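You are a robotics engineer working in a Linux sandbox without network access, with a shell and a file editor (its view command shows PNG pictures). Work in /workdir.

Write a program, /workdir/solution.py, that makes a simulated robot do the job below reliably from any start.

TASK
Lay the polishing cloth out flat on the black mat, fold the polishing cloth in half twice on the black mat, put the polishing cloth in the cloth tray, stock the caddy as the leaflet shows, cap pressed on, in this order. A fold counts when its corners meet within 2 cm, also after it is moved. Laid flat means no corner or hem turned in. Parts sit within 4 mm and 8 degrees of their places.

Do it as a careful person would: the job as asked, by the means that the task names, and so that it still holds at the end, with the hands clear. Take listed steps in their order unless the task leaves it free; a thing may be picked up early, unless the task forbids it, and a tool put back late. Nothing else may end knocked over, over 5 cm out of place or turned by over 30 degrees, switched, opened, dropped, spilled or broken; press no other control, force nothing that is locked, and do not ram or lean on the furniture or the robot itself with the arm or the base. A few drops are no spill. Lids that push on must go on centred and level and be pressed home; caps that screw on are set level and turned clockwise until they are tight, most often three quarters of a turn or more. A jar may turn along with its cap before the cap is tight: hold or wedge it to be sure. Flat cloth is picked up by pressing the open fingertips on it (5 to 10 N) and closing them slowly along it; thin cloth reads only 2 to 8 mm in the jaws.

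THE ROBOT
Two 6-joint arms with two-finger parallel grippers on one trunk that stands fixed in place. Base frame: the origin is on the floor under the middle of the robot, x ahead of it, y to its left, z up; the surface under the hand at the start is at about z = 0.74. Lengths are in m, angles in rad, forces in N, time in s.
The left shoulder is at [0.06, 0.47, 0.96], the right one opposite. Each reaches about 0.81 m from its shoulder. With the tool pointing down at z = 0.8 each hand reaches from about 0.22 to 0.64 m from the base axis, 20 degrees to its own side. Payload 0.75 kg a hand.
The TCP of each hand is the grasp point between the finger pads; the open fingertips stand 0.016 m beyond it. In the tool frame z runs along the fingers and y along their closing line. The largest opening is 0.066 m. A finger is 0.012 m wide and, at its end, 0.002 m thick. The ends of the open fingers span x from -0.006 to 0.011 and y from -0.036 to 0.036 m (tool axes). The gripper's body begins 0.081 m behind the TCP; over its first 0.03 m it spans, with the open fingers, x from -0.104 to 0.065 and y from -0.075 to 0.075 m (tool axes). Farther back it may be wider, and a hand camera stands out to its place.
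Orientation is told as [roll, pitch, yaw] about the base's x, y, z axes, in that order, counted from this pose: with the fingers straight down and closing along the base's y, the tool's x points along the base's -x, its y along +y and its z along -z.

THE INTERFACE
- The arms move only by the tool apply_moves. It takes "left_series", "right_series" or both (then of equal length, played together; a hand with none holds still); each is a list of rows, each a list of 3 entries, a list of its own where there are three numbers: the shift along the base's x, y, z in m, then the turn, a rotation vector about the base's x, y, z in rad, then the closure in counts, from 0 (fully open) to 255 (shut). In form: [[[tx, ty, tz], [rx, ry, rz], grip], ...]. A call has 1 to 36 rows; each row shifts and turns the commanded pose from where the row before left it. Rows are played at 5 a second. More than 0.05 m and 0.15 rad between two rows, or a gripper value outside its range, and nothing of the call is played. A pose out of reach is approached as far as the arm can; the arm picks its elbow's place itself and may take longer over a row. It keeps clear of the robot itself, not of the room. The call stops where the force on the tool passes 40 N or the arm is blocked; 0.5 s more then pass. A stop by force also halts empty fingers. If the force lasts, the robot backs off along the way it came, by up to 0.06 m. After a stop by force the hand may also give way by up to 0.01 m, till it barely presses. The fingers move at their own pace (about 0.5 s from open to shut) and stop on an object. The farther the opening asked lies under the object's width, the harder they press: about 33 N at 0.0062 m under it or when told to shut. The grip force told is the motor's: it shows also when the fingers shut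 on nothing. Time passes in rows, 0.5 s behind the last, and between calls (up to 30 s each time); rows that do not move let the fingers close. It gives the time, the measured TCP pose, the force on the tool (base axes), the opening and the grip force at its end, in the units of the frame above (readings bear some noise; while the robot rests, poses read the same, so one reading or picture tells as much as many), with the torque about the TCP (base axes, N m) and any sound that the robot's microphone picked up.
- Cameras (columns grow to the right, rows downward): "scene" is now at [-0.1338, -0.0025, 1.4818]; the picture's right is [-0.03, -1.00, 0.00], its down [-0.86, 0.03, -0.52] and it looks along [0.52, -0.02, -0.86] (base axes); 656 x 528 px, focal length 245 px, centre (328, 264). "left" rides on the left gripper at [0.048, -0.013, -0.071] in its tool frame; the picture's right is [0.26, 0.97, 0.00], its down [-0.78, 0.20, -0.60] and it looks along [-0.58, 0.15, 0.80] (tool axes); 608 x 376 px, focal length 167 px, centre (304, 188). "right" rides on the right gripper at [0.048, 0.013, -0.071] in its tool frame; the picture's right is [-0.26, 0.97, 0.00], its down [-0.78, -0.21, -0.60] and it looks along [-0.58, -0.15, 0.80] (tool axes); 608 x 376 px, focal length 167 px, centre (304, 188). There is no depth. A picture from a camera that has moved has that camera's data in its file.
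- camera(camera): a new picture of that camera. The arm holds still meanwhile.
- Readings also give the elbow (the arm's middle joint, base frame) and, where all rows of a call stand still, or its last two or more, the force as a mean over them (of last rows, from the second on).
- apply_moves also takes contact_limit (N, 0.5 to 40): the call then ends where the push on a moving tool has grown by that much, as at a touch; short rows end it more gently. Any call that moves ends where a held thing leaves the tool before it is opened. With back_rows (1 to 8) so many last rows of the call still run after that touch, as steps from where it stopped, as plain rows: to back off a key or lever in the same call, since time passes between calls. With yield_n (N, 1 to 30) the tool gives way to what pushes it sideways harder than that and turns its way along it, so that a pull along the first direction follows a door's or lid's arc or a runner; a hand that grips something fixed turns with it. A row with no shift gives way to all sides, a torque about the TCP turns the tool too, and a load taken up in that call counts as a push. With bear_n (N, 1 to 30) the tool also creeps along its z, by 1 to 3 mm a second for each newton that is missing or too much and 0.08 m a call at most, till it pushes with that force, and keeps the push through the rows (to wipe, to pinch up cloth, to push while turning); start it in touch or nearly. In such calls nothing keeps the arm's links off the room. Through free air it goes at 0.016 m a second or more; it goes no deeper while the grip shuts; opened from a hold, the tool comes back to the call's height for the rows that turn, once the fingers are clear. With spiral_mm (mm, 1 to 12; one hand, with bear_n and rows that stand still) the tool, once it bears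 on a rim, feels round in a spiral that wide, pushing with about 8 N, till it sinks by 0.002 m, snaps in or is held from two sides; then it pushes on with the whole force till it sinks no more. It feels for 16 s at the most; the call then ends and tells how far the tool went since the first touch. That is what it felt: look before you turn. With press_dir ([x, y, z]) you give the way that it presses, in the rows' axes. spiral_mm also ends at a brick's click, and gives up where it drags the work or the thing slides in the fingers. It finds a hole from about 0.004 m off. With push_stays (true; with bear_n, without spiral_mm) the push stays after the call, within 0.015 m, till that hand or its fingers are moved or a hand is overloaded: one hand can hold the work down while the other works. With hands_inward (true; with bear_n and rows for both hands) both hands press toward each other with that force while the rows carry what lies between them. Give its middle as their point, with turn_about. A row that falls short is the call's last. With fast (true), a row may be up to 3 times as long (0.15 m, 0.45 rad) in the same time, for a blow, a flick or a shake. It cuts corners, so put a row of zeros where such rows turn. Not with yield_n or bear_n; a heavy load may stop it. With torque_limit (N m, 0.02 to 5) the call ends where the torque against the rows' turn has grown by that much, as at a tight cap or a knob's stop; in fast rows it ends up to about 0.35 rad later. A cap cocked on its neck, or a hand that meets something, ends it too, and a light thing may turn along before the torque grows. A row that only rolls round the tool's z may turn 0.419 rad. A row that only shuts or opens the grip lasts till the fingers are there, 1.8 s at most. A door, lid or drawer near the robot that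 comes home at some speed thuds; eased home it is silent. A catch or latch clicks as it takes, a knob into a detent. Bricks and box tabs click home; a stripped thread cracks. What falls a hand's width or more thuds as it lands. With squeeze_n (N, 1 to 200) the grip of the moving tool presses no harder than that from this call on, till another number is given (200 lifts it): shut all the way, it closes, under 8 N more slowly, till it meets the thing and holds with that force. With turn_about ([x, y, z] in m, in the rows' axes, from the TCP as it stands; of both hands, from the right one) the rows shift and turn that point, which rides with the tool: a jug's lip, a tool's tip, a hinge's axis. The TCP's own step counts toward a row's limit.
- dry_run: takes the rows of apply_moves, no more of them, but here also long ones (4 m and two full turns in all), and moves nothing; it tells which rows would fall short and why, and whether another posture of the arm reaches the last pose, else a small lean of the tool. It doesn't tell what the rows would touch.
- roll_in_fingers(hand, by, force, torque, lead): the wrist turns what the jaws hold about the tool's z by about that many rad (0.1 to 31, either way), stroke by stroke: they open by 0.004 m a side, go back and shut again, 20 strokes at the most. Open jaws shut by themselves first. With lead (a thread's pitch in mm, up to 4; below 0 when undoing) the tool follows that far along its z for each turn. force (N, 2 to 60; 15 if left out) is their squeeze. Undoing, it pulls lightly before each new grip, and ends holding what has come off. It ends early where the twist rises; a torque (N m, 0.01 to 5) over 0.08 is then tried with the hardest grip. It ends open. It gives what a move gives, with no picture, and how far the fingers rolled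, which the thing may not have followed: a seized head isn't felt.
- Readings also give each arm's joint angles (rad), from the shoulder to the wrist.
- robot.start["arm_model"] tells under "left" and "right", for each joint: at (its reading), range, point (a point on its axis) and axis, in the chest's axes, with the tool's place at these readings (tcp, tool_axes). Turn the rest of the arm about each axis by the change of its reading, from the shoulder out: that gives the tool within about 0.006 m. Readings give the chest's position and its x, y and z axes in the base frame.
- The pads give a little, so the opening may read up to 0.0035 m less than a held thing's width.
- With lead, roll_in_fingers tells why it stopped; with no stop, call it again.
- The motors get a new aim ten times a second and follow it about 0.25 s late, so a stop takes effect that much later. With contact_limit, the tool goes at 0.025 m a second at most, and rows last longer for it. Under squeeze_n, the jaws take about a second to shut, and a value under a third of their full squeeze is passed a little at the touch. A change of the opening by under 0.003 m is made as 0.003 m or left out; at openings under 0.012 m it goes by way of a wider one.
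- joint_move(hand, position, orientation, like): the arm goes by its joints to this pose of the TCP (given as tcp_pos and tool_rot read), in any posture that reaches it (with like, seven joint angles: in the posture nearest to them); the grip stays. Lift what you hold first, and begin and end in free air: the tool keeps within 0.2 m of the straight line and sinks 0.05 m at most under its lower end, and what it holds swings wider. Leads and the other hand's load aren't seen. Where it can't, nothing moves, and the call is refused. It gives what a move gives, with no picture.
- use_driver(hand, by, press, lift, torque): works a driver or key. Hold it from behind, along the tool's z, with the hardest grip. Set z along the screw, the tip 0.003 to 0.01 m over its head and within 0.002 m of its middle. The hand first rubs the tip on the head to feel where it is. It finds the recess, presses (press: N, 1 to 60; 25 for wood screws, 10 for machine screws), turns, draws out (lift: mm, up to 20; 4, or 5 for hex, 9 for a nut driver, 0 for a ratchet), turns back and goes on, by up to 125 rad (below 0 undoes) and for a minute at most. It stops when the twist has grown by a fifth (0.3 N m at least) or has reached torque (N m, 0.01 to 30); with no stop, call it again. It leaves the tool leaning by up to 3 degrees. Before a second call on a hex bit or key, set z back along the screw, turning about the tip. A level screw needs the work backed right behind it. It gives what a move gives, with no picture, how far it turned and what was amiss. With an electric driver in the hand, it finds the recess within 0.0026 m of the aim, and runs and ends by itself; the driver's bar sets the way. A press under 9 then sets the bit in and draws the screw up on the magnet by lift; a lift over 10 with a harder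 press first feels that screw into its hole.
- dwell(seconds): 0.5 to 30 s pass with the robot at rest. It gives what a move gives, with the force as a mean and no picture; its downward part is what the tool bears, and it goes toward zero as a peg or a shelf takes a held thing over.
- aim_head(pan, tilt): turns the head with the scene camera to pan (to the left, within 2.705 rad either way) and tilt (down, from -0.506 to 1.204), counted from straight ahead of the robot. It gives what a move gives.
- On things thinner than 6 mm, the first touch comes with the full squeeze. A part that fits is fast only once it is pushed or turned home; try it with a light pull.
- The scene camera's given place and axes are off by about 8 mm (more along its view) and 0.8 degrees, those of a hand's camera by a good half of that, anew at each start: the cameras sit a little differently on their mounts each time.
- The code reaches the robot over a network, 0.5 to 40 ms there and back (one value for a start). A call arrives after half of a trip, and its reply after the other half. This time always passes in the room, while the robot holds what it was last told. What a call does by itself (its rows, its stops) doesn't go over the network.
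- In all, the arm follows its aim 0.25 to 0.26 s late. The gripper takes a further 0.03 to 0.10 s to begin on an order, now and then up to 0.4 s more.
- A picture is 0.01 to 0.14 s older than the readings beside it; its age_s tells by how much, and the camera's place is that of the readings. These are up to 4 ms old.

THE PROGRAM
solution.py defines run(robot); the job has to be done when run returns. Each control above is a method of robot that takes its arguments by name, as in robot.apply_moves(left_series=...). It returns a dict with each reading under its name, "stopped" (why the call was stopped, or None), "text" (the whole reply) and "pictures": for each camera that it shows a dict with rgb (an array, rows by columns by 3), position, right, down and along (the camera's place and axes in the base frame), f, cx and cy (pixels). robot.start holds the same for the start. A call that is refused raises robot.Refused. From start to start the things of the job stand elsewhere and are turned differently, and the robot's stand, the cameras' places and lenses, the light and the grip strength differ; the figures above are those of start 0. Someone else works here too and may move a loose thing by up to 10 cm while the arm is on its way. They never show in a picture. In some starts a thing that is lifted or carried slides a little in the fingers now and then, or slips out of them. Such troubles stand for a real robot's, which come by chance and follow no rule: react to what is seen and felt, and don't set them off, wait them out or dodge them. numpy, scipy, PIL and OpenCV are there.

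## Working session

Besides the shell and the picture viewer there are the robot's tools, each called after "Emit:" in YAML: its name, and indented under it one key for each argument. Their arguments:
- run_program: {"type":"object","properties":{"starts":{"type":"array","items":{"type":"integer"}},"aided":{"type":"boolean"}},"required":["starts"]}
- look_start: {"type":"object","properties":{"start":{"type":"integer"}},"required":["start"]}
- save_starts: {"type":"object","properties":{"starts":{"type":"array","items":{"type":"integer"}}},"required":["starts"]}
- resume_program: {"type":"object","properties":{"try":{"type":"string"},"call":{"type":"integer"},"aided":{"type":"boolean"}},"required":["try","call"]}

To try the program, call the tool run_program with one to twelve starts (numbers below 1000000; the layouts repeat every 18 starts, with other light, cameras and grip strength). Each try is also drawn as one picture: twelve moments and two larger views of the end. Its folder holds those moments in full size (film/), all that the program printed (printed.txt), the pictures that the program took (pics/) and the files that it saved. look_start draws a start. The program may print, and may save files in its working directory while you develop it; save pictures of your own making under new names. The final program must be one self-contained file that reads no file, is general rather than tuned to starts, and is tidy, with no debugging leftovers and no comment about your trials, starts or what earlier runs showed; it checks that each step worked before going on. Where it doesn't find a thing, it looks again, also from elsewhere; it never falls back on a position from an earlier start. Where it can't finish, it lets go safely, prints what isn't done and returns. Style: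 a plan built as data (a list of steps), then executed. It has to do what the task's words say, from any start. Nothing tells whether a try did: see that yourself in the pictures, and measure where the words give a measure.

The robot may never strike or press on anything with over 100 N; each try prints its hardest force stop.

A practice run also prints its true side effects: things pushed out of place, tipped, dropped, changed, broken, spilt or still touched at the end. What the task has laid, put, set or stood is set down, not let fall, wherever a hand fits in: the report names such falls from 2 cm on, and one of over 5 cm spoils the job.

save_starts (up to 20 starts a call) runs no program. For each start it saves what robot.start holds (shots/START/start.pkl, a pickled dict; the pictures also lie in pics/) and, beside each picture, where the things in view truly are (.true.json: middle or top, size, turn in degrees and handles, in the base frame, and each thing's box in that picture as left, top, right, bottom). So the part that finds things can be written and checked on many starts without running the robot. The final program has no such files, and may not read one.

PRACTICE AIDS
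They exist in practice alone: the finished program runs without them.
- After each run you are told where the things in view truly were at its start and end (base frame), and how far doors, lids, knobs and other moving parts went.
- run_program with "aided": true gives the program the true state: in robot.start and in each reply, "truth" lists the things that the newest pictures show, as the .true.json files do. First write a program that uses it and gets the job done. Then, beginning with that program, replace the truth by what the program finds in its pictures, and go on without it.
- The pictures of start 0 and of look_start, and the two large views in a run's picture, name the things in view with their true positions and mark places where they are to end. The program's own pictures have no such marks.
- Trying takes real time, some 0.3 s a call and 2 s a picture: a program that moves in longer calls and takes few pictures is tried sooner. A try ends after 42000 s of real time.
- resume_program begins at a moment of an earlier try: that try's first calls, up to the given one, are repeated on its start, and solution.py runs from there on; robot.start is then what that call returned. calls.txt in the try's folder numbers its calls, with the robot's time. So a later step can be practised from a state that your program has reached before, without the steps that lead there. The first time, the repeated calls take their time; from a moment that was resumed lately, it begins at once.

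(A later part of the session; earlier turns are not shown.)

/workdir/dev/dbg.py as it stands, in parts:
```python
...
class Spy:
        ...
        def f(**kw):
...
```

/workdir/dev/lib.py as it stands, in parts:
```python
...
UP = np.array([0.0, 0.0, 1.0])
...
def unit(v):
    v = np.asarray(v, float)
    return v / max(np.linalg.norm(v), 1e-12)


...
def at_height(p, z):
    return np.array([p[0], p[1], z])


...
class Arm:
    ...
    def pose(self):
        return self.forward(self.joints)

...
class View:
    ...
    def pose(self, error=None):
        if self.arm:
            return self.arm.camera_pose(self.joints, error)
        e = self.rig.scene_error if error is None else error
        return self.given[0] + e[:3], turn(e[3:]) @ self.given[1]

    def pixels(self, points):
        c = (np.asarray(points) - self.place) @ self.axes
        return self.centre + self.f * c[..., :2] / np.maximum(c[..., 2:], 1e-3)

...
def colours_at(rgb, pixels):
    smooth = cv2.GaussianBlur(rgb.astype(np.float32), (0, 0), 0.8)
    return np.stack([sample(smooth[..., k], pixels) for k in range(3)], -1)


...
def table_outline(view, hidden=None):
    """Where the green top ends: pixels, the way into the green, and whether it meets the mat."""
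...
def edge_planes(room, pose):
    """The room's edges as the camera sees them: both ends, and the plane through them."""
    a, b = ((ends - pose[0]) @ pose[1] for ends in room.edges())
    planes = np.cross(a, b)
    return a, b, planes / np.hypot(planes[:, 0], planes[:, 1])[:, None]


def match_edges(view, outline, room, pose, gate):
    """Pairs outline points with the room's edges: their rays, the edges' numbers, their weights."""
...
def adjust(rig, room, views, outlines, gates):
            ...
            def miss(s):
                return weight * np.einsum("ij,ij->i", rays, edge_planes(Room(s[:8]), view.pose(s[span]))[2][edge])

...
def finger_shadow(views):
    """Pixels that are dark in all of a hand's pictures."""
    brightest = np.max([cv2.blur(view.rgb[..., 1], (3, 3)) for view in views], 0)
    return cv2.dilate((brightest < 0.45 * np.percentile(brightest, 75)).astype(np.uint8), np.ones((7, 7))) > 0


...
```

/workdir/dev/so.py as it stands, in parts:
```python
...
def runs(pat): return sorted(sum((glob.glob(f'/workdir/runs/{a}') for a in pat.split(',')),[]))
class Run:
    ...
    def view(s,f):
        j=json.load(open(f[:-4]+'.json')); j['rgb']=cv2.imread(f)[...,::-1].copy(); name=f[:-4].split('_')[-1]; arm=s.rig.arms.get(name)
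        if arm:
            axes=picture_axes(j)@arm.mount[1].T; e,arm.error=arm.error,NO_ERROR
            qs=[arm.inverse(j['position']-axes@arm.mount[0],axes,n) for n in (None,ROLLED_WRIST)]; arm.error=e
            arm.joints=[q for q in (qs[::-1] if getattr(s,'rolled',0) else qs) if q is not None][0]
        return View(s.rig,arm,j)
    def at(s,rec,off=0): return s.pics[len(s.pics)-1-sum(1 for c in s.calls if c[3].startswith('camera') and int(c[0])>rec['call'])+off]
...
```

```bash
cd /workdir; cat dev/so.py dev/r27.py dev/r28.py dev/x66.py dev/dbg.py dev/xh.py dev/xc.py; ls; ls runs 2>/dev/null | tail -30
```

```text
# offline scene views of runs
import sys,glob,os,json,pickle; sys.path.insert(0,'/workdir/dev')
import lib
from lib import *
np.set_printoptions(precision=3,suppress=True,linewidth=190)
lib.probe=lib.report=lambda *a:0; lib.note=lambda *a:0
def runs(pat): return sorted(sum((glob.glob(f'/workdir/runs/{a}') for a in pat.split(',')),[]))
class Run:
    def __init__(s,r):
        s.r=r; s.name=r.split('/')[-1].replace('start',''); st=sorted(glob.glob(r+'/state*.pkl'),key=lambda f:int(f.split('state')[-1][:-4]))
        s.ok=bool(st)
        if not st: return
        room,se,arms,s.truth,_=pickle.load(open(st[-1],'rb'))
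        class Rb: start=pickle.load(open('/workdir/shots/0/start.pkl','rb'))
        s.rig=Rig(Rb); s.rig.scene_error=se; s.room=Room(room)
        for h,a in s.rig.arms.items(): a.error,a.mount=arms[h][:2]
        s.pics=sorted(glob.glob(r+'/pics/*.png'),key=lambda f:int(os.path.basename(f).split('_')[0]))
        s.scenes=[f for f in s.pics if 'scene' in f and int(os.path.basename(f).split('_')[0])>5]
        s.calls=[l.split() for l in open(r+'/calls.txt') if l.split() and l.split()[0].isdigit()]
        s.res=pickle.load(open(r+'/res.pkl','rb')) if os.path.exists(r+'/res.pkl') else []
    def view(s,f):
        j=json.load(open(f[:-4]+'.json')); j['rgb']=cv2.imread(f)[...,::-1].copy(); name=f[:-4].split('_')[-1]; arm=s.rig.arms.get(name)
        if arm:
            axes=picture_axes(j)@arm.mount[1].T; e,arm.error=arm.error,NO_ERROR
            qs=[arm.inverse(j['position']-axes@arm.mount[0],axes,n) for n in (None,ROLLED_WRIST)]; arm.error=e
            arm.joints=[q for q in (qs[::-1] if getattr(s,'rolled',0) else qs) if q is not None][0]
        return View(s.rig,arm,j)
    def at(s,rec,off=0): return s.pics[len(s.pics)-1-sum(1 for c in s.calls if c[3].startswith('camera') and int(c[0])>rec['call'])+off]
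    def mine(s,p): return s.room.mat+(np.asarray(p)-s.truth['black mat*']['top'])@rot_z(s.room.mat_yaw).T
# stage-wise corners (L1..L4) relative to the landing, f2
from so import *
np.set_printoptions(precision=0)
for r in runs(sys.argv[1]):
    R=pickle.load(open(r+'/res.pkl','rb')); d={x['tag']:x for x in R if x['stage']=='f2'}
    if 'held' not in d: continue
    print(r[-7:].replace('tart',''), 'sighted-L1', (d['sighted']['extra'][0]-d['spine']['c'][1])[:2]*1e3, 'hem', round(d['hem']['extra']*1e3))
    for t in ('lifted','spine'):
        x=d[t]; print('  %6s'%t,'tip',x['L']*1e3,'L3',(x['c'][3]-x['L'])*1e3,'L4',(x['c'][0]-x['L'])*1e3,'L1',x['c'][1][:2]*1e3, 'R',(x['R']-x['L'])[:2]*1e3)
    o=d['spine']['c'][1]*[1,1,0]+[0,0,.742]
    for t in ('held','pinned','smooth','free','ironed'):
        if t in d: x=d[t]; print('  %6s'%t,'tip',(x['L']-o)*1e3,*[('%-16s'%((x['c'][k]-o)*1e3)) for k in (1,2,3,0)],'R',(x['R']-o)*1e3)
from so import *
ims=[]
for r in runs('167*655,167*648,167*657,167*649'):
    R=Run(r); R.rolled=1; d={x['tag']:x for x in R.res if x['stage']=='f2'}
    v=R.view(R.at(d['hem'])); im=v.rgb[...,::-1].copy(); c=d['spine']['c'][1]
    for a in np.arange(0,.061,.01): cv2.circle(im,tuple(v.pixels(c-[a,0,0]).round().astype(int).tolist()),2,(0,0,255),-1)
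    cv2.putText(im,R.name,(4,16),0,.55,(0,0,255),2); ims.append(im)
    for t in ('heldL','freeL'):
        v=pickle.load(open(f'{r}/view_{t}.pkl','rb')); im=v['rgb'][...,::-1].copy()
        c=(v['c'][[1,2,3,0]]-v['place'])@v['axes']; px=v['centre']+v['f']*c[:,:2]/np.maximum(c[:,2:],1e-3)
        for p,col in zip(px,((0,0,255),(0,255,0),(255,0,0),(255,255,255))): cv2.circle(im,tuple(np.clip(p,-999,9999).round().astype(int).tolist()),3,col,1)
        ims.append(im)
cv2.imwrite('/workdir/v/a.png',np.vstack([np.hstack(ims[i:i+3]) for i in range(0,len(ims),3)]))
for r in runs('15[78]*,16[2-7]*'):
    R=Run(r)
    for x in getattr(R,'res',[]):
        if x['tag']=='hem': print(R.name, round(x['extra']*1e3), (R.rig.left.mount[0]*1e3).round().astype(int), end=' | ')
for r in runs('166*'):
    j=json.load(open(r+'/pics/000_left.json'))
def inspect(job, tag):
    rig = job.rig; L = rig.left
    cloth = Cloth(job.overview(), job.room, MAT_TOP + 0.006); c = at_height(cloth.corners[3], MAT_TOP)
    for k, (d, yaw, lean) in enumerate((([0.0, -0.01, 0.035], -1.57, 0.5), ([0.0, -0.03, 0.04], -2.3, 0.0), ([0.0, 0.02, 0.03], -1.7, 0.95))):
        try:
            L.grip = 0
            pose = L.within_reach(c + d, tool_axes(yaw, lean))
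            if k: rig.follow({L: [pose]}); rig.call('dwell', seconds=0.5); v = rig.look(L)
            else: v = job.look_from(L, pose)
            keep('%s%d' % (tag, k), v)
        except Failed as e: say('no view', k)
def keep(tag, v):
    pickle.dump(dict(rgb=v.rgb, place=v.place, axes=v.axes, f=v.f, centre=v.centre, c=truth(), L=JOB[0].rig.left.pose, R=JOB[0].rig.right.pose), open('view_%s.pkl' % tag, 'wb'))
_probe = probe
def probe(rig, tag, extra=None):
    _probe(rig, tag, extra)
    if tag in KEEP:
        for n, a in (('S', None), ('L', rig.left), ('R', rig.right)): keep(tag + n, rig.look(a))
KEEP = ['spine', 'held', 'pinned', 'smooth', 'free', 'ironed']
_stage_end = stage_end
def stage_end(job, step, trouble=None):
    if SHORT.get(step.name) == 'f2': inspect(job, 'f2_')
    _stage_end(job, step, trouble)
VARS = [{}]
def main(robot):
    V = variant() % len(VARS); globals().update(VARS[V]); say('V%d' % V); PROBES.extend(KEEP); STOP[0] = True
    try:
        job = JOB[0] = Job(Spy(robot)); undone = execute(job, PLAN[:8]); say(undone)
    except SystemError: pass
    finally: print(' | '.join(LINE))
import pickle, time, os
np.set_printoptions(precision=4, suppress=True, linewidth=170)
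TRUTH = {}
NCALL = [0]
def note_truth(r):
    for t in r.get('truth') or []:
        TRUTH[t['name'] + ('*' if 'top' in t else '')] = t
class Spy:
    def __init__(self, robot):
        self.robot, self.start, self.Refused = robot, robot.start, robot.Refused
        note_truth(robot.start)
    def __getattr__(self, name):
        def f(**kw):
            r = getattr(self.robot, name)(**kw)
            NCALL[0] += 1
            note_truth(r)
            if 'left_tcp_pos' in r: open('poses.txt', 'a').write('%d %s %s L %s %s R %s %s\n' % (NCALL[0], name, [k for k in kw], mm(r['left_tcp_pos']), np.round(r['left_contact_force']), mm(r['right_tcp_pos']), np.round(r['right_contact_force'])))
            for l in r.get('text', '').splitlines():
                if ('sound' in l or 'heard' in l or 'click' in l) and 'snap' not in l: print('   [call %d %s]' % (NCALL[0], l[:80]))
            if r.get('stopped') and 'left the tool' not in r['stopped']: print('   [call %d stopped: %s]' % (NCALL[0], str(r['stopped'])[:150]))
            return r
        return f
def mine(job, p):
    m = TRUTH['black mat*']['top']
    return job.room.mat + (np.asarray(p) - m) @ rot_z(job.room.mat_yaw).T
def cloth_truth(job, tag=''):
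    t = TRUTH['polishing cloth']
    c = mine(job, t['own_corners'])
    print(tag, 'call', NCALL[0], 'open', t['lies_open'], 'top', t['top_z'], 'corners', np.round(c, 3).tolist(), 'clock %.0f' % (time.time() - T0))
    return c
def save_state(job):
    r = job.rig
    d = {k: v for k, v in vars(job).items() if k not in ('rig', 'room')}
    pickle.dump((job.room.numbers, r.scene_error, {h: (a.error, a.mount, a.lead, a.grip) for h, a in r.arms.items()}, TRUTH, NCALL[0]), open('state%d.pkl' % NCALL[0], 'wb'))
def load_state(robot, path):
    room, se, arms, tr, NCALL[0] = pickle.load(open(path, 'rb'))
    TRUTH.update(tr)
    rb = Spy(robot)
    st = dict(pickle.load(open('/workdir/shots/0/start.pkl', 'rb')))
    real = rb.start
    rb.start = st
    job = Job(rb)
    job.room, job.rig.scene_error = Room(room), se
    for h, a in job.rig.arms.items():
        a.error, a.mount, a.lead, a.grip = arms[h]
        if 'left_width' in real: a.read(real)
    job.rig.call('dwell', seconds=0.5)
    return job
T0 = time.time()
def run(robot):
    import traceback
    try: main(robot)
    except Exception as e:
        print('ERR', repr(e), [f'{f.name}:{f.lineno}' for f in traceback.extract_tb(e.__traceback__)][1:])
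def mm(v): return (np.asarray(v) * 1e3).round().astype(int).tolist()
def note(*a): print(' ', *a)
PEEK = [False]
def peek(rig):
    if PEEK[0]:
        rig.look(); print('   corners', [mm(np.array(c) - [0, 0, .742]) for c in TRUTH['polishing cloth']['own_corners']])
def variant():
    for i in range(100):
        try:
            os.close(os.open('/workdir/v/lock%d' % i, os.O_CREAT | os.O_EXCL)); return i
        except FileExistsError: pass

JOB = [None]; ORDER = [None]; STAGE = ['']; RES = []; LINE = []; PICS = []; PROBES = ['lifted', 'spine', 'held', 'picked']; STOP = [True]; TIMES = [0]
X, Y = np.eye(3)[:2]
SHORT = {'lay the cloth out flat': 'flat', 'fold the cloth in half': 'f1', 'turn the halved cloth': 'turn', 'fold the cloth in half again': 'f2', 'put the cloth in the tray': 'tray'}
def say(*a): LINE.append(' '.join(map(str, a)))
def note(*a): say(*a)
def report(job, cl, on_mat):
    TIMES[0] += 1
    if on_mat: say('FN'[not cl.is_flat] + ','.join('%d' % (h - 300) for h in mm(cl.hems)))
def record(**k): RES.append(k); pickle.dump(RES, open('res.pkl', 'wb'))
def truth(job=None): return mine(JOB[0], TRUTH['polishing cloth']['own_corners'])[ORDER[0] or [0, 1, 2, 3]]
def set_order():
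    """nl, nr, fr, fl of the flat cloth"""
    ORDER[0] = None; c = truth(); m = c.mean(0)
    ORDER[0] = [int(np.argmax((c - m) @ d)) for d in ([-1, 1, 0], [-1, -1, 0], [1, -1, 0], [1, 1, 0])]; TRUTH['order'] = ORDER[0]
def gaps(tag):
    c = truth()
    if tag[:2] in ('f1', 'tu'): say('%s %d,%d' % (tag, *mm([apart(c[3], c[0]), apart(c[2], c[1])])))
    else:
        c = c[[1, 2, 3, 0]]; d = c - c[0]
        say('%s x %d %d %d y %d %d %d W%d' % (tag, *mm(d[1:, 0]), *mm(d[1:, 1]), mm(max(np.linalg.norm(a - b) for a in c for b in c))))
def probe(rig, tag, extra=None):
    L, R = rig.left, rig.right
    if tag in PROBES or tag in PICS: rig.look()
    record(stage=STAGE[0], tag=tag, c=truth(), L=L.tip, R=R.tip, w=(L.width, R.width), extra=extra, call=NCALL[0])
    if tag in PICS: rig.look(L); rig.look(R)
    if tag == 'lifted': say('s%.1f' % extra[0])
    if tag == 'front': say('t%.0f/%.0f' % (extra[0] * 1e3, extra[1] * 1e3))
    if tag == 'ruck': c = extra[0]; say('r%d/%d' % tuple(mm([apart(c[1], c[2]), apart(c[0], c[3])])))
    if tag == 'felt': say('dz%.1f' % (extra * 1e3))
    if tag == 'picked': say('w%.1f' % (R.width * 1e3))
def stage_end(job, step, trouble=None):
    name = SHORT.get(step.name); STAGE[0] = {'flat': 'f1', 'f1': 'turn', 'turn': 'f2', 'f2': 'tray'}.get(name, STAGE[0])
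    if trouble:
        say('FAIL@%d' % NCALL[0])
        if STOP[0] and name in ('turn', 'f2', 'tray') or name == 'f1' and 'meet' in str(trouble) and STOP[0]: clear_hands(job); job.rig.look(); gaps(name); record(stage=name, tag='end', c=truth(), call=NCALL[0]); raise SystemError
        return
    if name or step.name == 'measure the table':
        job.overview()
        if name == 'flat': set_order(); say('flat%d' % TIMES[0])
        elif name and name != 'f1': gaps('%s@%d' % (name, NCALL[0]))
        record(stage=name, tag='end', c=truth(), call=NCALL[0]); save_state(job)
def resume(robot, path):
    job = JOB[0] = load_state(robot, '/workdir/runs/' + path); ORDER[0] = TRUTH.get('order'); return job
def true_at(job, name): return mine(job, TRUTH[name]['centre'])
def probe_caddy(*a): pass
def probe_seat(job, view, seat, seen):
    if TRUTH.get(BLOWER.name, {}).get('tilt', 0) > 2: say('BT%d@%s' % (TRUTH[BLOWER.name]['tilt'], seat.kind.name[-4:]))
def probe_cap(*a): pass
def probe_seen(*a): pass
def probe_held(*a): pass
def seated(job):
    job.overview(); c = TRUTH['cleaning caddy']; cd = Caddy(at_height(c['centre'], c['foot_top_z'][0]), np.radians(c['yaw']))
    say('END', *['%s%s' % (k.name[-4:], mm(np.array(TRUTH[k.name]['centre']) - cd.seat(k).at(k.height / 2))) + (' t%d' % TRUTH[k.name]['tilt']) * (TRUTH[k.name]['tilt'] > 3) for k in KINDS if k.name in TRUTH])
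def auto_resume(robot, pattern):
    """the saved state whose tray and cloth are where they are now"""
    import glob
    now = {t['name']: t for t in robot.camera(camera='scene')['truth'] if 'top' not in t}
    def miss(f):
        tr = pickle.load(open(f, 'rb'))[3]
        return np.abs(np.array(tr['polishing cloth']['own_corners']) - now['polishing cloth']['own_corners']).sum() + 100 * np.abs(np.array(tr['cloth tray']['centre']) - now['cloth tray']['centre']).sum()
    f = min(glob.glob('/workdir/runs/' + pattern + '/state*.pkl'), key=miss)
    job = resume(robot, f[len('/workdir/runs/'):]); NCALL[0] += 1; return job
dev
pics
runs
shots
solution.py
start0
v
164_start622
164_start623
164_start625
164_start629
165_start631
165_start633
165_start634
165_start636
165_start637
165_start638
166_start648
166_start649
166_start650
166_start651
166_start652
166_start653
166_start654
166_start655
166_start656
166_start657
166_start658
166_start659
167_start648
167_start649
167_start650
167_start653
167_start655
167_start657
167_start658
167_start659
```

```bash
cd /workdir/dev; cat > r29.py <<'EOF'
# survey fit quality offline
from so import *
for r in runs(sys.argv[1]):
    R=Run(r)
    if not R.ok: continue
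    pics=[f for f in R.pics if int(os.path.basename(f).split('_')[0])>0][:17]
    out=[]
    for h in ('left','right'):
        vs=[R.view(f) for f in pics if f.endswith(h+'.png')]; hid=finger_shadow(vs); res=[]
        for v in vs:
            o=table_outline(v,hid); rays,edge,w=match_edges(v,o,R.room,v.pose(),4)
            m=np.einsum('ij,ij->i',rays,edge_planes(R.room,v.pose())[2][edge]); res.append((len(edge)/len(o[0]),np.median(np.abs(m))))
        res=np.array(res); e=R.rig.arms[h].error
        print(R.name,h[0],'f %.0f'%vs[0].f,'share %.2f/%.2f'%(res[:,0].mean(),res[:,0].min()),'med %.2f/%.2f'%(res[:,1].mean(),res[:,1].max()),'mount',(R.rig.arms[h].mount[0]*1e3).round().astype(int),'e',(e*1e3).round().astype(int).tolist())
EOF
python3 r29.py '167*,164*'
```

```text
164_609 l f 167 share 0.51/0.40 med 0.12/0.16 mount [ 48 -12 -71] e [2, -2, 1, 2, 3, 7, 2, -10, -7, -17, 51, -4, 0, 9, 5, 4, 1]
164_609 r f 167 share 0.55/0.45 med 0.11/0.18 mount [ 48  12 -71] e [-1, 2, 1, -1, 12, 5, -7, -10, -16, -44, 16, -4, 0, 4, 3, -8, 0]
164_610 l f 167 share 0.54/0.42 med 0.12/0.17 mount [ 48 -12 -71] e [3, 1, 2, 0, 1, -3, 1, -1, -16, -40, 42, 10, -1, -7, 3, -1, 1]
164_610 r f 167 share 0.57/0.47 med 0.16/0.22 mount [ 47  13 -71] e [4, 1, 2, -1, 11, -9, -14, 4, -3, 12, 47, 0, -2, -2, -4, -2, 1]
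164_611 l f 167 share 0.54/0.41 med 0.16/0.20 mount [ 49 -13 -71] e [0, -2, 1, 2, 9, -2, -7, -2, 6, -9, -32, -3, -3, 2, 5, 4, -1]
164_611 r f 167 share 0.57/0.44 med 0.13/0.18 mount [ 49  13 -70] e [4, -4, 2, 2, -4, -8, 4, 0, 22, 9, 27, -1, -1, 1, -7, -4, 1]
164_612 l f 167 share 0.50/0.44 med 0.13/0.19 mount [ 48 -12 -71] e [2, -4, 1, 4, -2, -14, 2, -1, 72, 0, -6, -5, -1, 3, -6, 5, 0]
164_612 r f 167 share 0.56/0.45 med 0.18/0.28 mount [ 47  13 -70] e [0, -1, 3, -1, -2, 11, 4, -2, -3, -46, 5, 4, 3, 0, -8, -3, 0]
164_613 l f 167 share 0.54/0.38 med 0.14/0.18 mount [ 48 -13 -71] e [6, -2, 2, 4, 10, -13, -8, 0, 42, 11, -23, 1, -2, -3, 5, -1, 0]
164_613 r f 167 share 0.60/0.46 med 0.14/0.23 mount [ 48  12 -71] e [-2, 4, 2, -4, 2, 25, -3, 0, -77, -31, -88, 7, -1, -1, 10, -10, -2]
164_614 l f 167 share 0.53/0.37 med 0.14/0.19 mount [ 47 -13 -71] e [5, -4, 1, 1, 8, 8, -8, 3, -6, 31, 5, -1, 5, 1, -4, -3, 0]
164_614 r f 167 share 0.62/0.55 med 0.15/0.25 mount [ 48  12 -70] e [-2, -3, 2, -2, 9, 9, -9, -1, -11, -33, 10, 6, 0, -2, 2, -1, 0]
164_615 l f 167 share 0.53/0.42 med 0.18/0.22 mount [ 48 -13 -71] e [1, -1, 1, 1, 2, 0, -2, 1, 13, 8, 61, 3, -3, -5, 1, -1, 1]
164_615 r f 167 share 0.59/0.49 med 0.13/0.17 mount [ 49  13 -70] e [-2, 0, 2, -3, 1, 12, 0, -2, -29, -21, -13, -1, 1, -1, 1, -1, 0]
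164_616 l f 167 share 0.54/0.37 med 0.15/0.24 mount [ 48 -12 -71] e [0, -1, 0, 0, -2, 2, 2, 0, 12, 36, 34, -4, 2, -2, 3, -5, 1]
164_616 r f 167 share 0.58/0.39 med 0.13/0.19 mount [ 48  12 -71] e [-5, 0, 0, 0, 11, -3, -9, -7, 23, 5, -76, 1, 2, -5, 2, 0, -2]
164_622 l f 167 share 0.55/0.45 med 0.14/0.21 mount [ 48 -13 -71] e [-1, 1, 2, -1, 0, 1, -2, 8, -20, -17, -8, 0, 2, 2, -6, -3, 0]
164_622 r f 167 share 0.56/0.44 med 0.13/0.20 mount [ 49  12 -70] e [-6, 1, 3, -3, -3, 3, 2, 5, -25, -19, 48, -4, -3, 1, 0, -2, 1]
164_623 l f 167 share 0.49/0.31 med 0.13/0.24 mount [ 48 -12 -71] e [2, -2, 3, 4, 2, -4, -3, 4, 36, 9, -17, 5, -6, -7, -1, 6, 0]
164_623 r f 167 share 0.54/0.44 med 0.17/0.22 mount [ 48  12 -70] e [-3, -2, 1, 3, -5, -5, 7, -3, 39, -39, 14, -3, 2, 6, 3, 2, 0]
164_625 l f 167 share 0.52/0.41 med 0.17/0.27 mount [ 48 -12 -71] e [4, -2, 0, 1, 4, -8, -5, -1, 57, 70, 33, 1, 2, -4, 3, -4, 1]
164_625 r f 167 share 0.58/0.38 med 0.16/0.22 mount [ 47  13 -70] e [-1, -5, 1, 3, 16, -9, -11, -9, 70, -2, -40, -5, 3, -2, 3, -12, -1]
164_629 l f 167 share 0.55/0.42 med 0.16/0.22 mount [ 47 -13 -71] e [1, -2, 2, 0, 7, -5, -5, -1, 7, -11, -40, -3, 3, 0, -3, 2, -1]
164_629 r f 167 share 0.59/0.48 med 0.14/0.20 mount [ 48  12 -71] e [4, -3, 1, 1, -6, -9, 4, 1, 22, 9, 28, 8, 5, -2, 12, 4, 0]
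167_648 l f 167 share 0.51/0.42 med 0.12/0.16 mount [ 47 -12 -71] e [3, -1, 2, 5, -1, -15, 3, -1, 73, -1, -1, 1, -7, 2, -3, 3, 0]
167_648 r f 167 share 0.56/0.47 med 0.14/0.23 mount [ 47  12 -70] e [0, 2, 2, 1, -3, 9, 5, -1, -3, -48, 6, 6, -3, -11, -4, 4, 0]
167_649 l f 167 share 0.54/0.38 med 0.13/0.21 mount [ 48 -13 -71] e [5, -3, 1, 1, 7, -17, -6, -1, 43, 13, -26, 5, 0, -5, 0, -11, -1]
167_649 r f 167 share 0.58/0.43 med 0.12/0.14 mount [ 49  13 -70] e [-6, 0, 2, -5, 0, 24, -1, 0, -76, -32, -84, -4, 1, 3, -5, -10, -2]
167_650 l f 167 share 0.53/0.37 med 0.13/0.24 mount [ 48 -12 -71] e [6, 1, 1, 2, 6, 3, -8, 4, -6, 29, 8, -2, 0, 3, 0, -7, 0]
167_650 r f 167 share 0.61/0.53 med 0.15/0.19 mount [ 47  13 -70] e [-7, 0, 2, 0, 8, 5, -6, -2, -11, -33, 9, 2, 0, 3, -2, 2, 0]
167_653 l f 167 share 0.51/0.41 med 0.14/0.18 mount [ 48 -13 -71] e [-1, 3, 2, 5, 0, -9, 4, -5, 53, 10, -7, 1, -5, 7, 6, -3, 0]
167_653 r f 167 share 0.56/0.43 med 0.15/0.19 mount [ 49  13 -70] e [7, 3, 3, 0, 0, -3, -4, 9, 32, -7, -73, 1, 3, -2, 4, 4, -2]
167_655 l f 167 share 0.54/0.44 med 0.14/0.18 mount [ 48 -12 -71] e [-6, 1, 2, 2, -4, 0, 7, -4, -8, -27, 6, -3, 2, 3, 6, 5, 0]
167_655 r f 167 share 0.56/0.44 med 0.17/0.25 mount [ 47  13 -71] e [-2, 0, 3, 1, -1, -11, -2, 7, 25, -5, 16, -1, -1, 6, 4, -1, 0]
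167_657 l f 167 share 0.52/0.37 med 0.13/0.18 mount [ 48 -13 -71] e [3, 1, 2, -2, -2, 16, 0, 7, -40, 1, -89, -1, 1, 3, 12, 4, -2]
167_657 r f 167 share 0.55/0.41 med 0.16/0.22 mount [ 48  12 -70] e [7, -3, 2, 1, -6, -1, 3, 3, 21, -3, -12, 4, 2, -5, -4, 4, 0]
167_658 l f 167 share 0.55/0.43 med 0.16/0.22 mount [ 48 -13 -71] e [1, 1, 1, -2, -1, 2, -2, 7, -21, -16, -3, 3, -3, -6, 7, 6, 0]
167_658 r f 167 share 0.57/0.45 med 0.14/0.19 mount [ 48  13 -71] e [-4, 0, 3, -4, -2, 4, 1, 4, -25, -18, 49, 2, 0, 0, 1, -4, 1]
167_659 l f 167 share 0.48/0.32 med 0.11/0.18 mount [ 48 -13 -71] e [1, -2, 1, 2, -1, -2, 0, 4, 36, 10, -16, 1, -3, 1, 6, 9, 0]
167_659 r f 167 share 0.54/0.44 med 0.13/0.18 mount [ 49  13 -70] e [-1, -3, 1, 3, -7, -3, 8, -2, 39, -40, 10, -1, 4, 0, -2, -5, 0]
```

```bash
cd /workdir/dev; python3 r27.py '167*'; python3 r28.py >/dev/null
```

```text
648 sighted-L1 [ 9. 18.] hem 1
  lifted tip [327.   6. 774.] L3 [-34.  30.   5.] L4 [-22.  25.   7.] L1 [563.  39.] R [ -3. -30.]
   spine tip [320.   7. 761.] L3 [-32.  31.   8.] L4 [-22.  25.   7.] L1 [558.  24.] R [  4. -84.]
    held tip [-32. -35.  14.] [1. 1. 1.]       [4. 3. 9.]       [ -4. -11.  39.] [-11. -25.  39.] R [ -47. -114.   16.]
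  pinned tip [-21. -29.  11.] [11.  8.  1.]    [14.  9.  9.]    [ 6. -4. 37.]    [  3. -21.  29.] R [ -83. -178.  141.]
  smooth tip [-21. -28.  11.] [11.  8.  1.]    [14. 10.  9.]    [ 6. -3. 36.]    [  4. -20.  28.] R [ -37. -115.    8.]
    free tip [-25.  18.  43.] [10.  9.  1.]    [14. 10.  6.]    [17.  3.  6.]    [ 15. -15.  12.] R [ -37. -115.    8.]
  ironed tip [-17. -11.  11.] [ 3. 13.  1.]    [ 7. 15.  3.]    [11.  7.  5.]    [-1. 10.  6.]    R [ -37. -115.    8.]
649 sighted-L1 [ 7. 15.] hem 1
  lifted tip [337.  -7. 775.] L3 [-44.  25.   5.] L4 [-41.  25.   4.] L1 [559.  58.] R [ -8. -28.]
   spine tip [331.  -5. 762.] L3 [-43.  26.   5.] L4 [-41.  25.   3.] L1 [559.  43.] R [  0. -83.]
    held tip [-30. -36.  16.] [1. 3. 1.]       [5. 8. 4.]       [-1. -8. 40.]    [ -3. -15.  46.] R [ -20. -116.   16.]
  pinned tip [-29. -35.  10.] [0. 6. 1.]       [ 4. 11.  4.]    [-0. -4. 34.]    [  1. -12.  37.] R [ -51. -182.  142.]
  smooth tip [-27. -34.  10.] [0. 8. 1.]       [ 6. 12.  3.]    [ 1. -3. 35.]    [ 3. -8. 34.]    R [ -30. -121.    8.]
    free tip [-32.  12.  45.] [0. 8. 1.]       [ 6. 11.  3.]    [6. 6. 6.]       [11. -3. 12.]    R [ -30. -121.    8.]
  ironed tip [-19. -12.  18.] [-2. 10.  1.]    [ 3. 13.  3.]    [2. 9. 4.]       [5. 7. 5.]       R [ -30. -121.    8.]
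650 sighted-L1 [11.  7.] hem 0
  lifted tip [336.  -1. 774.] L3 [-42.  27.   2.] L4 [-37.  28.   2.] L1 [557.  56.] R [-10. -29.]
   spine tip [328.  -0. 762.] L3 [-41.  29.   5.] L4 [-40.  24.   2.] L1 [556.  49.] R [  3. -82.]
    held tip [-32. -41.  15.] [-2. -0.  1.]    [ 6. -1.  9.]    [  1. -11.  37.] [  6. -21.  34.] R [ -26. -119.   15.]
  pinned tip [-28. -35.   6.] [-0.  3.  1.]    [ 8.  2. 11.]    [ 5. -4. 26.]    [ 11. -14.  21.] R [ -58. -185.  142.]
  smooth tip [-27. -35.   6.] [1. 4. 1.]       [10.  3.  8.]    [ 5. -4. 27.]    [ 11. -14.  21.] R [ -32. -122.    8.]
    free tip [-29.  10.  45.] [2. 4. 1.]       [11.  4.  6.]    [10.  1.  7.]    [ 16. -12.   7.] R [ -32. -121.    8.]
  ironed tip [-23. -17.  10.] [-1.  7.  1.]    [8. 6. 5.]       [6. 5. 6.]       [6. 0. 8.]       R [ -32. -121.    8.]
655 sighted-L1 [6. 7.] hem -12
  lifted tip [337.   6. 776.] L3 [-49.  27.   5.] L4 [-52.  30.  -1.] L1 [565.  59.] R [-10. -31.]
   spine tip [329.   7. 762.] L3 [-50.  25.   7.] L4 [-51.  31.  -3.] L1 [563.  48.] R [ -6. -86.]
    held tip [-50. -54.  16.] [-5.  3.  1.]    [-1.  2.  4.]    [ -7. -26.  28.] [-46. -38.  62.] R [ -42. -136.   17.]
  pinned tip [-48. -49.   7.] [-4.  7.  1.]    [0. 5. 4.]       [ -5. -22.  20.] [-45. -34.  54.] R [ -77. -201.  142.]
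  smooth tip [-47. -49.   7.] [-3.  7.  1.]    [1. 6. 3.]       [ -6. -19.  18.] [  4. -24.  17.] R [ -55. -138.    8.]
    free tip [-49.  -3.  45.] [-3.  8.  1.]    [1. 6. 4.]       [ -2. -17.   5.] [ 10. -25.   5.] R [ -55. -138.    8.]
  ironed tip [-32. -28.  18.] [-7. 10.  1.]    [-2.  8.  3.]    [ -4. -15.   4.] [  8. -19.   6.] R [ -55. -138.    8.]
657 sighted-L1 [-1. -0.] hem 3
  lifted tip [339.  -1. 772.] L3 [-44.  31.   7.] L4 [-38.  38.  -1.] L1 [579.  47.] R [ -7. -29.]
   spine tip [333.  -1. 760.] L3 [-43.  32.   5.] L4 [-39.  37.   0.] L1 [579.  47.] R [  2. -88.]
    held tip [-41. -47.  17.] [0. 0. 1.]       [-1.  2.  4.]    [  0. -21.  40.] [  5. -24.  44.] R [ -44. -133.   16.]
  pinned tip [-40. -47.   8.] [1. 0. 1.]       [1. 2. 4.]       [  0. -17.  29.] [  5. -22.  34.] R [ -81. -195.  143.]
  smooth tip [-41. -47.   8.] [ 2. -2.  1.]    [ 3. -1.  4.]    [  0. -19.  30.] [  6. -25.  35.] R [ -47. -131.    8.]
    free tip [-48.  -5.  47.] [ 2. -2.  1.]    [ 2. -1.  4.]    [  5. -14.   5.] [ 12. -18.   6.] R [ -47. -131.    8.]
  ironed tip [-35. -23.  10.] [-4.  2.  1.]    [-4.  2.  4.]    [ -1. -11.   5.] [ 3. -9.  7.]    R [ -47. -131.    8.]
658 sighted-L1 [7. 3.] hem 0
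  lifted tip [341.  -5. 774.] L3 [-43.  31.   8.] L4 [-43.  36.  -0.] L1 [564.  60.] R [-12. -30.]
   spine tip [332.  -4. 760.] L3 [-43.  33.   7.] L4 [-36.  41.  -5.] L1 [562.  54.] R [  6. -82.]
    held tip [-29. -50.  15.] [-0. -1.  1.]    [ 4. -0.  4.]    [  5. -18.  41.] [ 15. -23.  41.] R [ -28. -131.   15.]
  pinned tip [-30. -50.   8.] [-3. -1.  1.]    [ 1. -0.  4.]    [  4. -18.  33.] [ 15. -22.  33.] R [ -63. -188.  142.]
  smooth tip [-30. -51.   8.] [-2. -2.  1.]    [ 3. -2.  4.]    [  5. -20.  34.] [ 15. -24.  35.] R [ -32. -137.    8.]
    free tip [-40. -11.  47.] [-2. -2.  1.]    [ 3. -2.  3.]    [  9. -12.   4.] [ 19. -14.   5.] R [ -32. -137.    8.]
  ironed tip [-20. -24.  16.] [-5. -1.  1.]    [0. 0. 3.]       [  6. -10.   4.] [11. -5.  6.]    R [ -32. -137.    8.]
```

View /workdir/v/a.png

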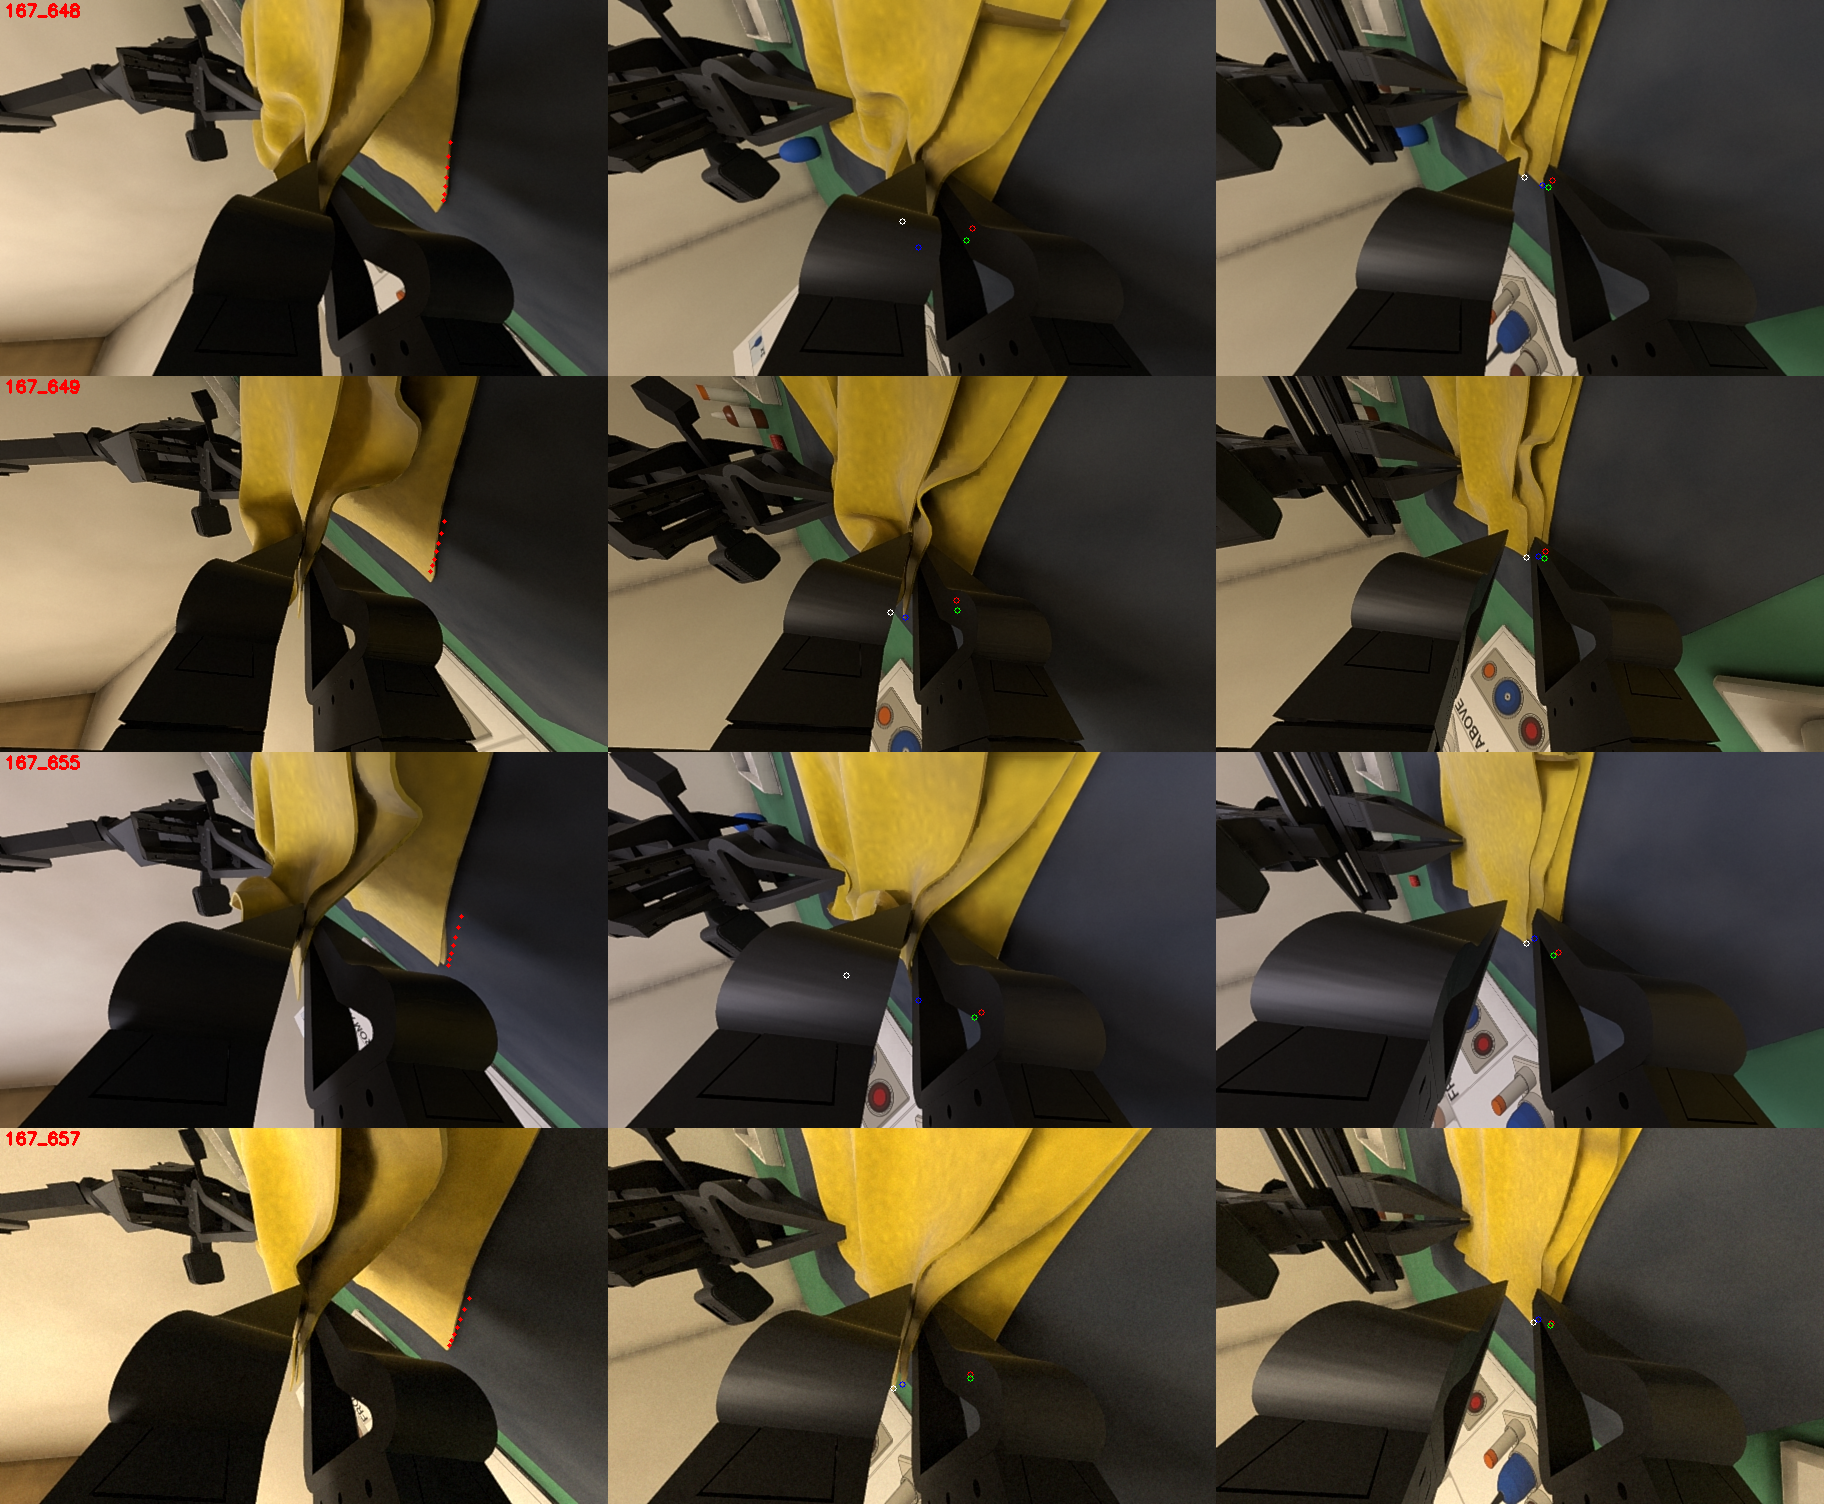

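```bash
cd /workdir/dev; cat > r30.py <<'EOF'
from so import *
np.set_printoptions(precision=1)
def edge2(view, points, way):
    steps = np.arange(-0.025, 0.025, 0.0005)
    c = colours_at(view.rgb, view.pixels(points[:, None] + steps[:, None] * way))
    tint = c[..., :2].min(-1) - c[..., 2]
    return np.where(tint > np.mean(np.percentile(tint,[10,85])), steps, steps[0]).max(1), c
for r in runs(sys.argv[1]):
    R=Run(r)
    if not R.ok: continue
    R.rolled=1; d={x['tag']:x for x in R.res if x['stage']=='f2'}
    if 'hem' not in d: continue
    v=R.view(R.at(d['hem'])); b=d['before']['extra']; along=unit(at_height(b[3]-b[0],0)); out=np.cross(UP,along)
    s=d['sighted']['extra'][0]; corner=s+(d['spine']['extra'][3]-s)@out*out
    hem = corner - np.outer(np.arange(0.02, 0.06, 0.002), along) - .001*UP
    e,c=edge2(v,hem,out); t=d['spine']['c']
    col=np.median(c[:,5:25].reshape(-1,3),0)
    R.rolled=0; v2=R.view(R.at(d['sighted'])); c0=d['sighted']['extra'][1]; edge = c0 - np.outer(np.arange(0.008, 0.03, 0.002), out); e2,c2=edge2(v2,edge,along); col2=np.median(c2[:,5:25].reshape(-1,3),0)
    print(R.name,'y old %5.1f new %5.1f true %5.1f %5.1f'%(d['hem']['extra']*1e3,np.median(e)*1e3,(t[1]-corner)@out*1e3,(t[2]-corner)@out*1e3),'b/g %.2f'%(col[2]/col[1]), '| x old %5.1f new %5.1f true %5.1f %5.1f b/g %.2f'%((s-c0)@along*1e3,np.median(e2)*1e3,(t[1]-c0)@along*1e3,(t[2]-c0)@along*1e3,col2[2]/col2[1]))
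EOF
python3 r30.py '158*,162*,164*,167*'
```

```text
158_597 y old  -2.7 new  -2.2 true   0.9  -2.1 b/g 0.42 | x old  -1.0 new   0.0 true  -7.9  -3.0 b/g 0.36
158_598 y old  -3.2 new  -3.0 true  -0.9  -2.0 b/g 0.46 | x old  -5.5 new  -4.0 true  -8.3  -3.3 b/g 0.39
158_599 y old  -0.5 new  -1.2 true  -0.0   1.8 b/g 0.46 | x old   3.0 new   4.0 true  -1.3   3.8 b/g 0.37
158_600 y old  -2.7 new  -3.0 true   2.2   1.2 b/g 0.42 | x old   0.5 new   1.5 true  -3.4  -1.3 b/g 0.35
158_601 y old   1.0 new   0.5 true   1.6   1.6 b/g 0.51 | x old   0.0 new   2.0 true  -7.9  -3.9 b/g 0.38
158_602 y old  -0.5 new   0.0 true   2.7   4.8 b/g 0.47 | x old  -1.5 new  -0.5 true  -5.3  -3.4 b/g 0.36
158_603 y old   1.8 new   2.8 true   8.3   3.1 b/g 0.44 | x old  -2.0 new  -0.5 true  -6.3  -1.5 b/g 0.35
158_604 y old  -1.0 new  -1.5 true  -2.1   2.0 b/g 0.44 | x old   3.5 new   4.0 true  -3.7   0.2 b/g 0.35
158_605 y old  -4.2 new  -3.2 true  -0.0  -1.7 b/g 0.42 | x old  -2.0 new  -0.5 true  -6.9  -0.8 b/g 0.38
158_606 y old  -3.0 new  -2.7 true   3.0   5.0 b/g 0.42 | x old  -3.0 new  -1.0 true  -5.1  -3.1 b/g 0.40
158_607 y old   0.5 new   0.3 true   2.1   3.3 b/g 0.46 | x old   4.0 new   5.5 true  -4.1  -0.1 b/g 0.36
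158_608 y old   1.0 new   0.8 true   3.5   4.4 b/g 0.47 | x old  -1.5 new  -0.5 true  -4.5  -1.5 b/g 0.35
162_605 y old  -1.7 new  -2.7 true  -0.0  -1.7 b/g 0.42 | x old  -2.5 new  -0.5 true  -9.4  -3.3 b/g 0.39
164_609 y old  -2.0 new  -2.7 true   1.3   2.2 b/g 0.42 | x old  -1.0 new   0.5 true  -5.2  -1.2 b/g 0.37
164_610 y old  -2.5 new  -2.0 true  -0.0   3.0 b/g 0.51 | x old  -1.5 new  -1.0 true  -4.5  -2.5 b/g 0.35
164_612 y old   0.5 new   0.3 true  -2.5   1.4 b/g 0.45 | x old  -3.5 new  -3.0 true -12.0 -14.1 b/g 0.35
164_613 y old   1.5 new   0.5 true  -0.8   2.2 b/g 0.46 | x old   4.5 new   6.5 true  -1.9   3.1 b/g 0.39
164_614 y old   0.0 new  -1.0 true   1.6   3.5 b/g 0.45 | x old   3.0 new   2.5 true  -5.7  -2.6 b/g 0.34
164_615 y old  -0.5 new   0.0 true   1.5   4.5 b/g 0.48 | x old  -1.0 new   0.0 true -10.0  -9.0 b/g 0.36
164_616 y old   1.8 new   1.0 true   0.9   2.7 b/g 0.45 | x old  -3.0 new  -1.5 true  -8.2  -3.1 b/g 0.37
164_622 y old   1.5 new   1.3 true   3.9   2.0 b/g 0.47 | x old   2.5 new   4.0 true  -5.8  -0.8 b/g 0.36
164_623 y old  -1.2 new  -2.5 true  -1.2   0.7 b/g 0.45 | x old  -2.0 new  -1.0 true  -8.5  -5.5 b/g 0.36
164_625 y old  -0.5 new  -1.2 true  -1.5   0.6 b/g 0.44 | x old   1.5 new   1.5 true  -4.7   0.3 b/g 0.33
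164_629 y old  -0.5 new  -1.2 true   1.1   1.9 b/g 0.43 | x old  -4.0 new  -2.5 true -10.8  -5.8 b/g 0.39
167_648 y old   1.3 new   1.5 true   1.5   3.7 b/g 0.50 | x old   3.0 new   4.0 true  -4.6  -1.8 b/g 0.37
167_649 y old   1.0 new   0.0 true  -2.1   1.6 b/g 0.48 | x old   2.0 new   3.0 true  -5.5  -0.3 b/g 0.35
167_650 y old   0.3 new  -0.5 true   2.9   1.9 b/g 0.45 | x old   3.0 new   3.5 true  -8.2  -0.2 b/g 0.36
167_655 y old -12.0 new   0.8 true   5.0   2.1 b/g 0.58 | x old   1.0 new   2.5 true  -4.6  -0.6 b/g 0.38
167_657 y old   2.5 new   3.0 true   3.2   4.2 b/g 0.46 | x old   1.5 new   2.5 true   3.0   2.0 b/g 0.37
167_658 y old  -0.5 new  -0.2 true   3.0   3.8 b/g 0.46 | x old  -2.5 new  -1.0 true  -9.8  -4.8 b/g 0.39
```

```bash
cd /workdir/dev; cat r16.py r20.py; python3 r16.py '164*,167*'
```

```text
# r16.py PATTERN...: change of the corners by the tray step, in the packet's frame
import sys,glob,pickle,numpy as np
sys.path.insert(0,'dev')
np.set_printoptions(precision=1,suppress=True,linewidth=200)
rows=[]
def rz(a): return np.array([[np.cos(a),-np.sin(a),0],[np.sin(a),np.cos(a),0],[0,0,1]])
for d in sorted(sum([glob.glob('runs/'+p) for p in sys.argv[1:]],[])):
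    try: R=pickle.load(open(d+'/res.pkl','rb'))
    except Exception: continue
    g=lambda tag,st=None:[r for r in R if r['tag']==tag and (st is None or r['stage']==st)]
    if not g('end','tray') or not g('end','f2') or d[-3:]=='504': continue
    c=lambda r:r['c'][[1,2,3,0]]*1e3
    tr=pickle.load(open(sorted(glob.glob(d+'/state*.pkl'))[-1],'rb'))[3]['cloth tray']
    yaw=(np.radians(tr['yaw'])+np.pi/4)%(np.pi/2)-np.pi/4
    rel=lambda c:np.r_[c[2:,:2].mean(0)-c[:2,:2].mean(0),(c[3]-c[2])[:2],(c[1]-c[0])[:2]]
    e,p,t=c(g('end','f2')[-1]),c(g('picked')[-1]),c(g('end','tray')[-1])@rz(yaw+1.48)
    row=np.r_[rel(e),rel(p)-rel(e),rel(t)-rel(p),rel(t),g('picked')[-1]['w'][1]*1e3]; rows.append(row)
    print(d[-3:],' '.join('%3.0f'%v+(' |' if k%6==5 else '') for k,v in enumerate(row)))
print('f2: top-low, L4-L3, L2-L1 | pick | tow | tray | w'); print(np.mean(rows,0)); print(np.std(rows,0))
# r20.py AXIS RUNS: budget of fold 2 in the strip's frame
import sys,glob,pickle,numpy as np
np.set_printoptions(precision=1,suppress=True,linewidth=200)
rows=[]; AX=sys.argv[1]
for d in sorted(sum([glob.glob('runs/'+p) for p in sys.argv[2:]],[])):
    try: R=pickle.load(open(d+'/res.pkl','rb'))
    except Exception: continue
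    g=lambda tag,st=None:[r for r in R if r['tag']==tag and (st is None or r['stage']==st)]
    if not g('end','f2') or not g('held'): continue
    b,f,si,s,h,p,sm,e=g('before')[-1],g('front')[-1],g('sighted')[-1],g('spine')[-1],g('held')[-1],g('pinned')[-1],g('smooth')[-1],g('end','f2')[-1]
    al=f['extra'][3]; u=(al if AX=='x' else np.cross([0,0,1],al))*1e3
    c=lambda r:r['c'][[1,2,3,0]]@u
    row=[np.degrees(np.arctan2(al[1],al[0])),b['extra'][0]@u-c(b)[2:].min(), f['extra'][2]@u-c(b)[2:].mean(), f['extra'][0]*1e3, c(f)[2:].mean()-c(b)[2:].mean(), c(si)[2:].mean()-c(b)[2:].mean(),
         si['L']@u-c(si)[2:].mean(), s['L']@u-c(s)[2:].mean(),
         si['extra'][1]@u-c(si)[:2].max(), si['extra'][0]@u-c(si)[:2].max(), c(s)[:2].mean()-c(si)[:2].mean(), h['extra']@u-c(s)[:2].mean(), (h['L']-h['extra'])@u,
         c(h)[:2].mean()-c(s)[:2].mean(), c(h)[2:].mean()-h['L']@u, (sm['L']-h['L'])@u, c(e)[2:].mean()-c(h)[2:].mean(), c(e)[:2].mean()-c(h)[:2].mean(), c(e)[2:].mean()-c(e)[:2].mean()]
    rows.append(row); print(d[5:8],d[-3:],' '.join('%5.0f'%v for v in row))
print('       ',' '.join('%5s'%v for v in 'yaw hNear mouth aside mvArc mvGrp flap flap2 hFar rFar mvLow goal miss lowFl flapH drift top low ERR'.split()))
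a=np.array(rows); print('mean   ',' '.join('%5.1f'%v for v in a.mean(0))); print('sd     ',' '.join('%5.1f'%v for v in a.std(0))); print('corr   ',' '.join('%5.2f'%v for v in np.corrcoef(a.T)[-1]))
np.save('/tmp/a.npy',a)
f2: top-low, L4-L3, L2-L1 | pick | tow | tray | w
nan
nan
numpy/_core/fromnumeric.py:3860: RuntimeWarning: Mean of empty slice.
  return _methods._mean(a, axis=axis, dtype=dtype,
numpy/_core/_methods.py:144: RuntimeWarning: invalid value encountered in scalar divide
  ret = ret.dtype.type(ret / rcount)
numpy/_core/_methods.py:222: RuntimeWarning: Degrees of freedom <= 0 for slice
  ret = _var(a, axis=axis, dtype=dtype, out=out, ddof=ddof,
numpy/_core/_methods.py:180: RuntimeWarning: invalid value encountered in divide
  arrmean = um.true_divide(arrmean, div, out=arrmean,
numpy/_core/_methods.py:214: RuntimeWarning: invalid value encountered in scalar divide
  ret = ret.dtype.type(ret / rcount)
```

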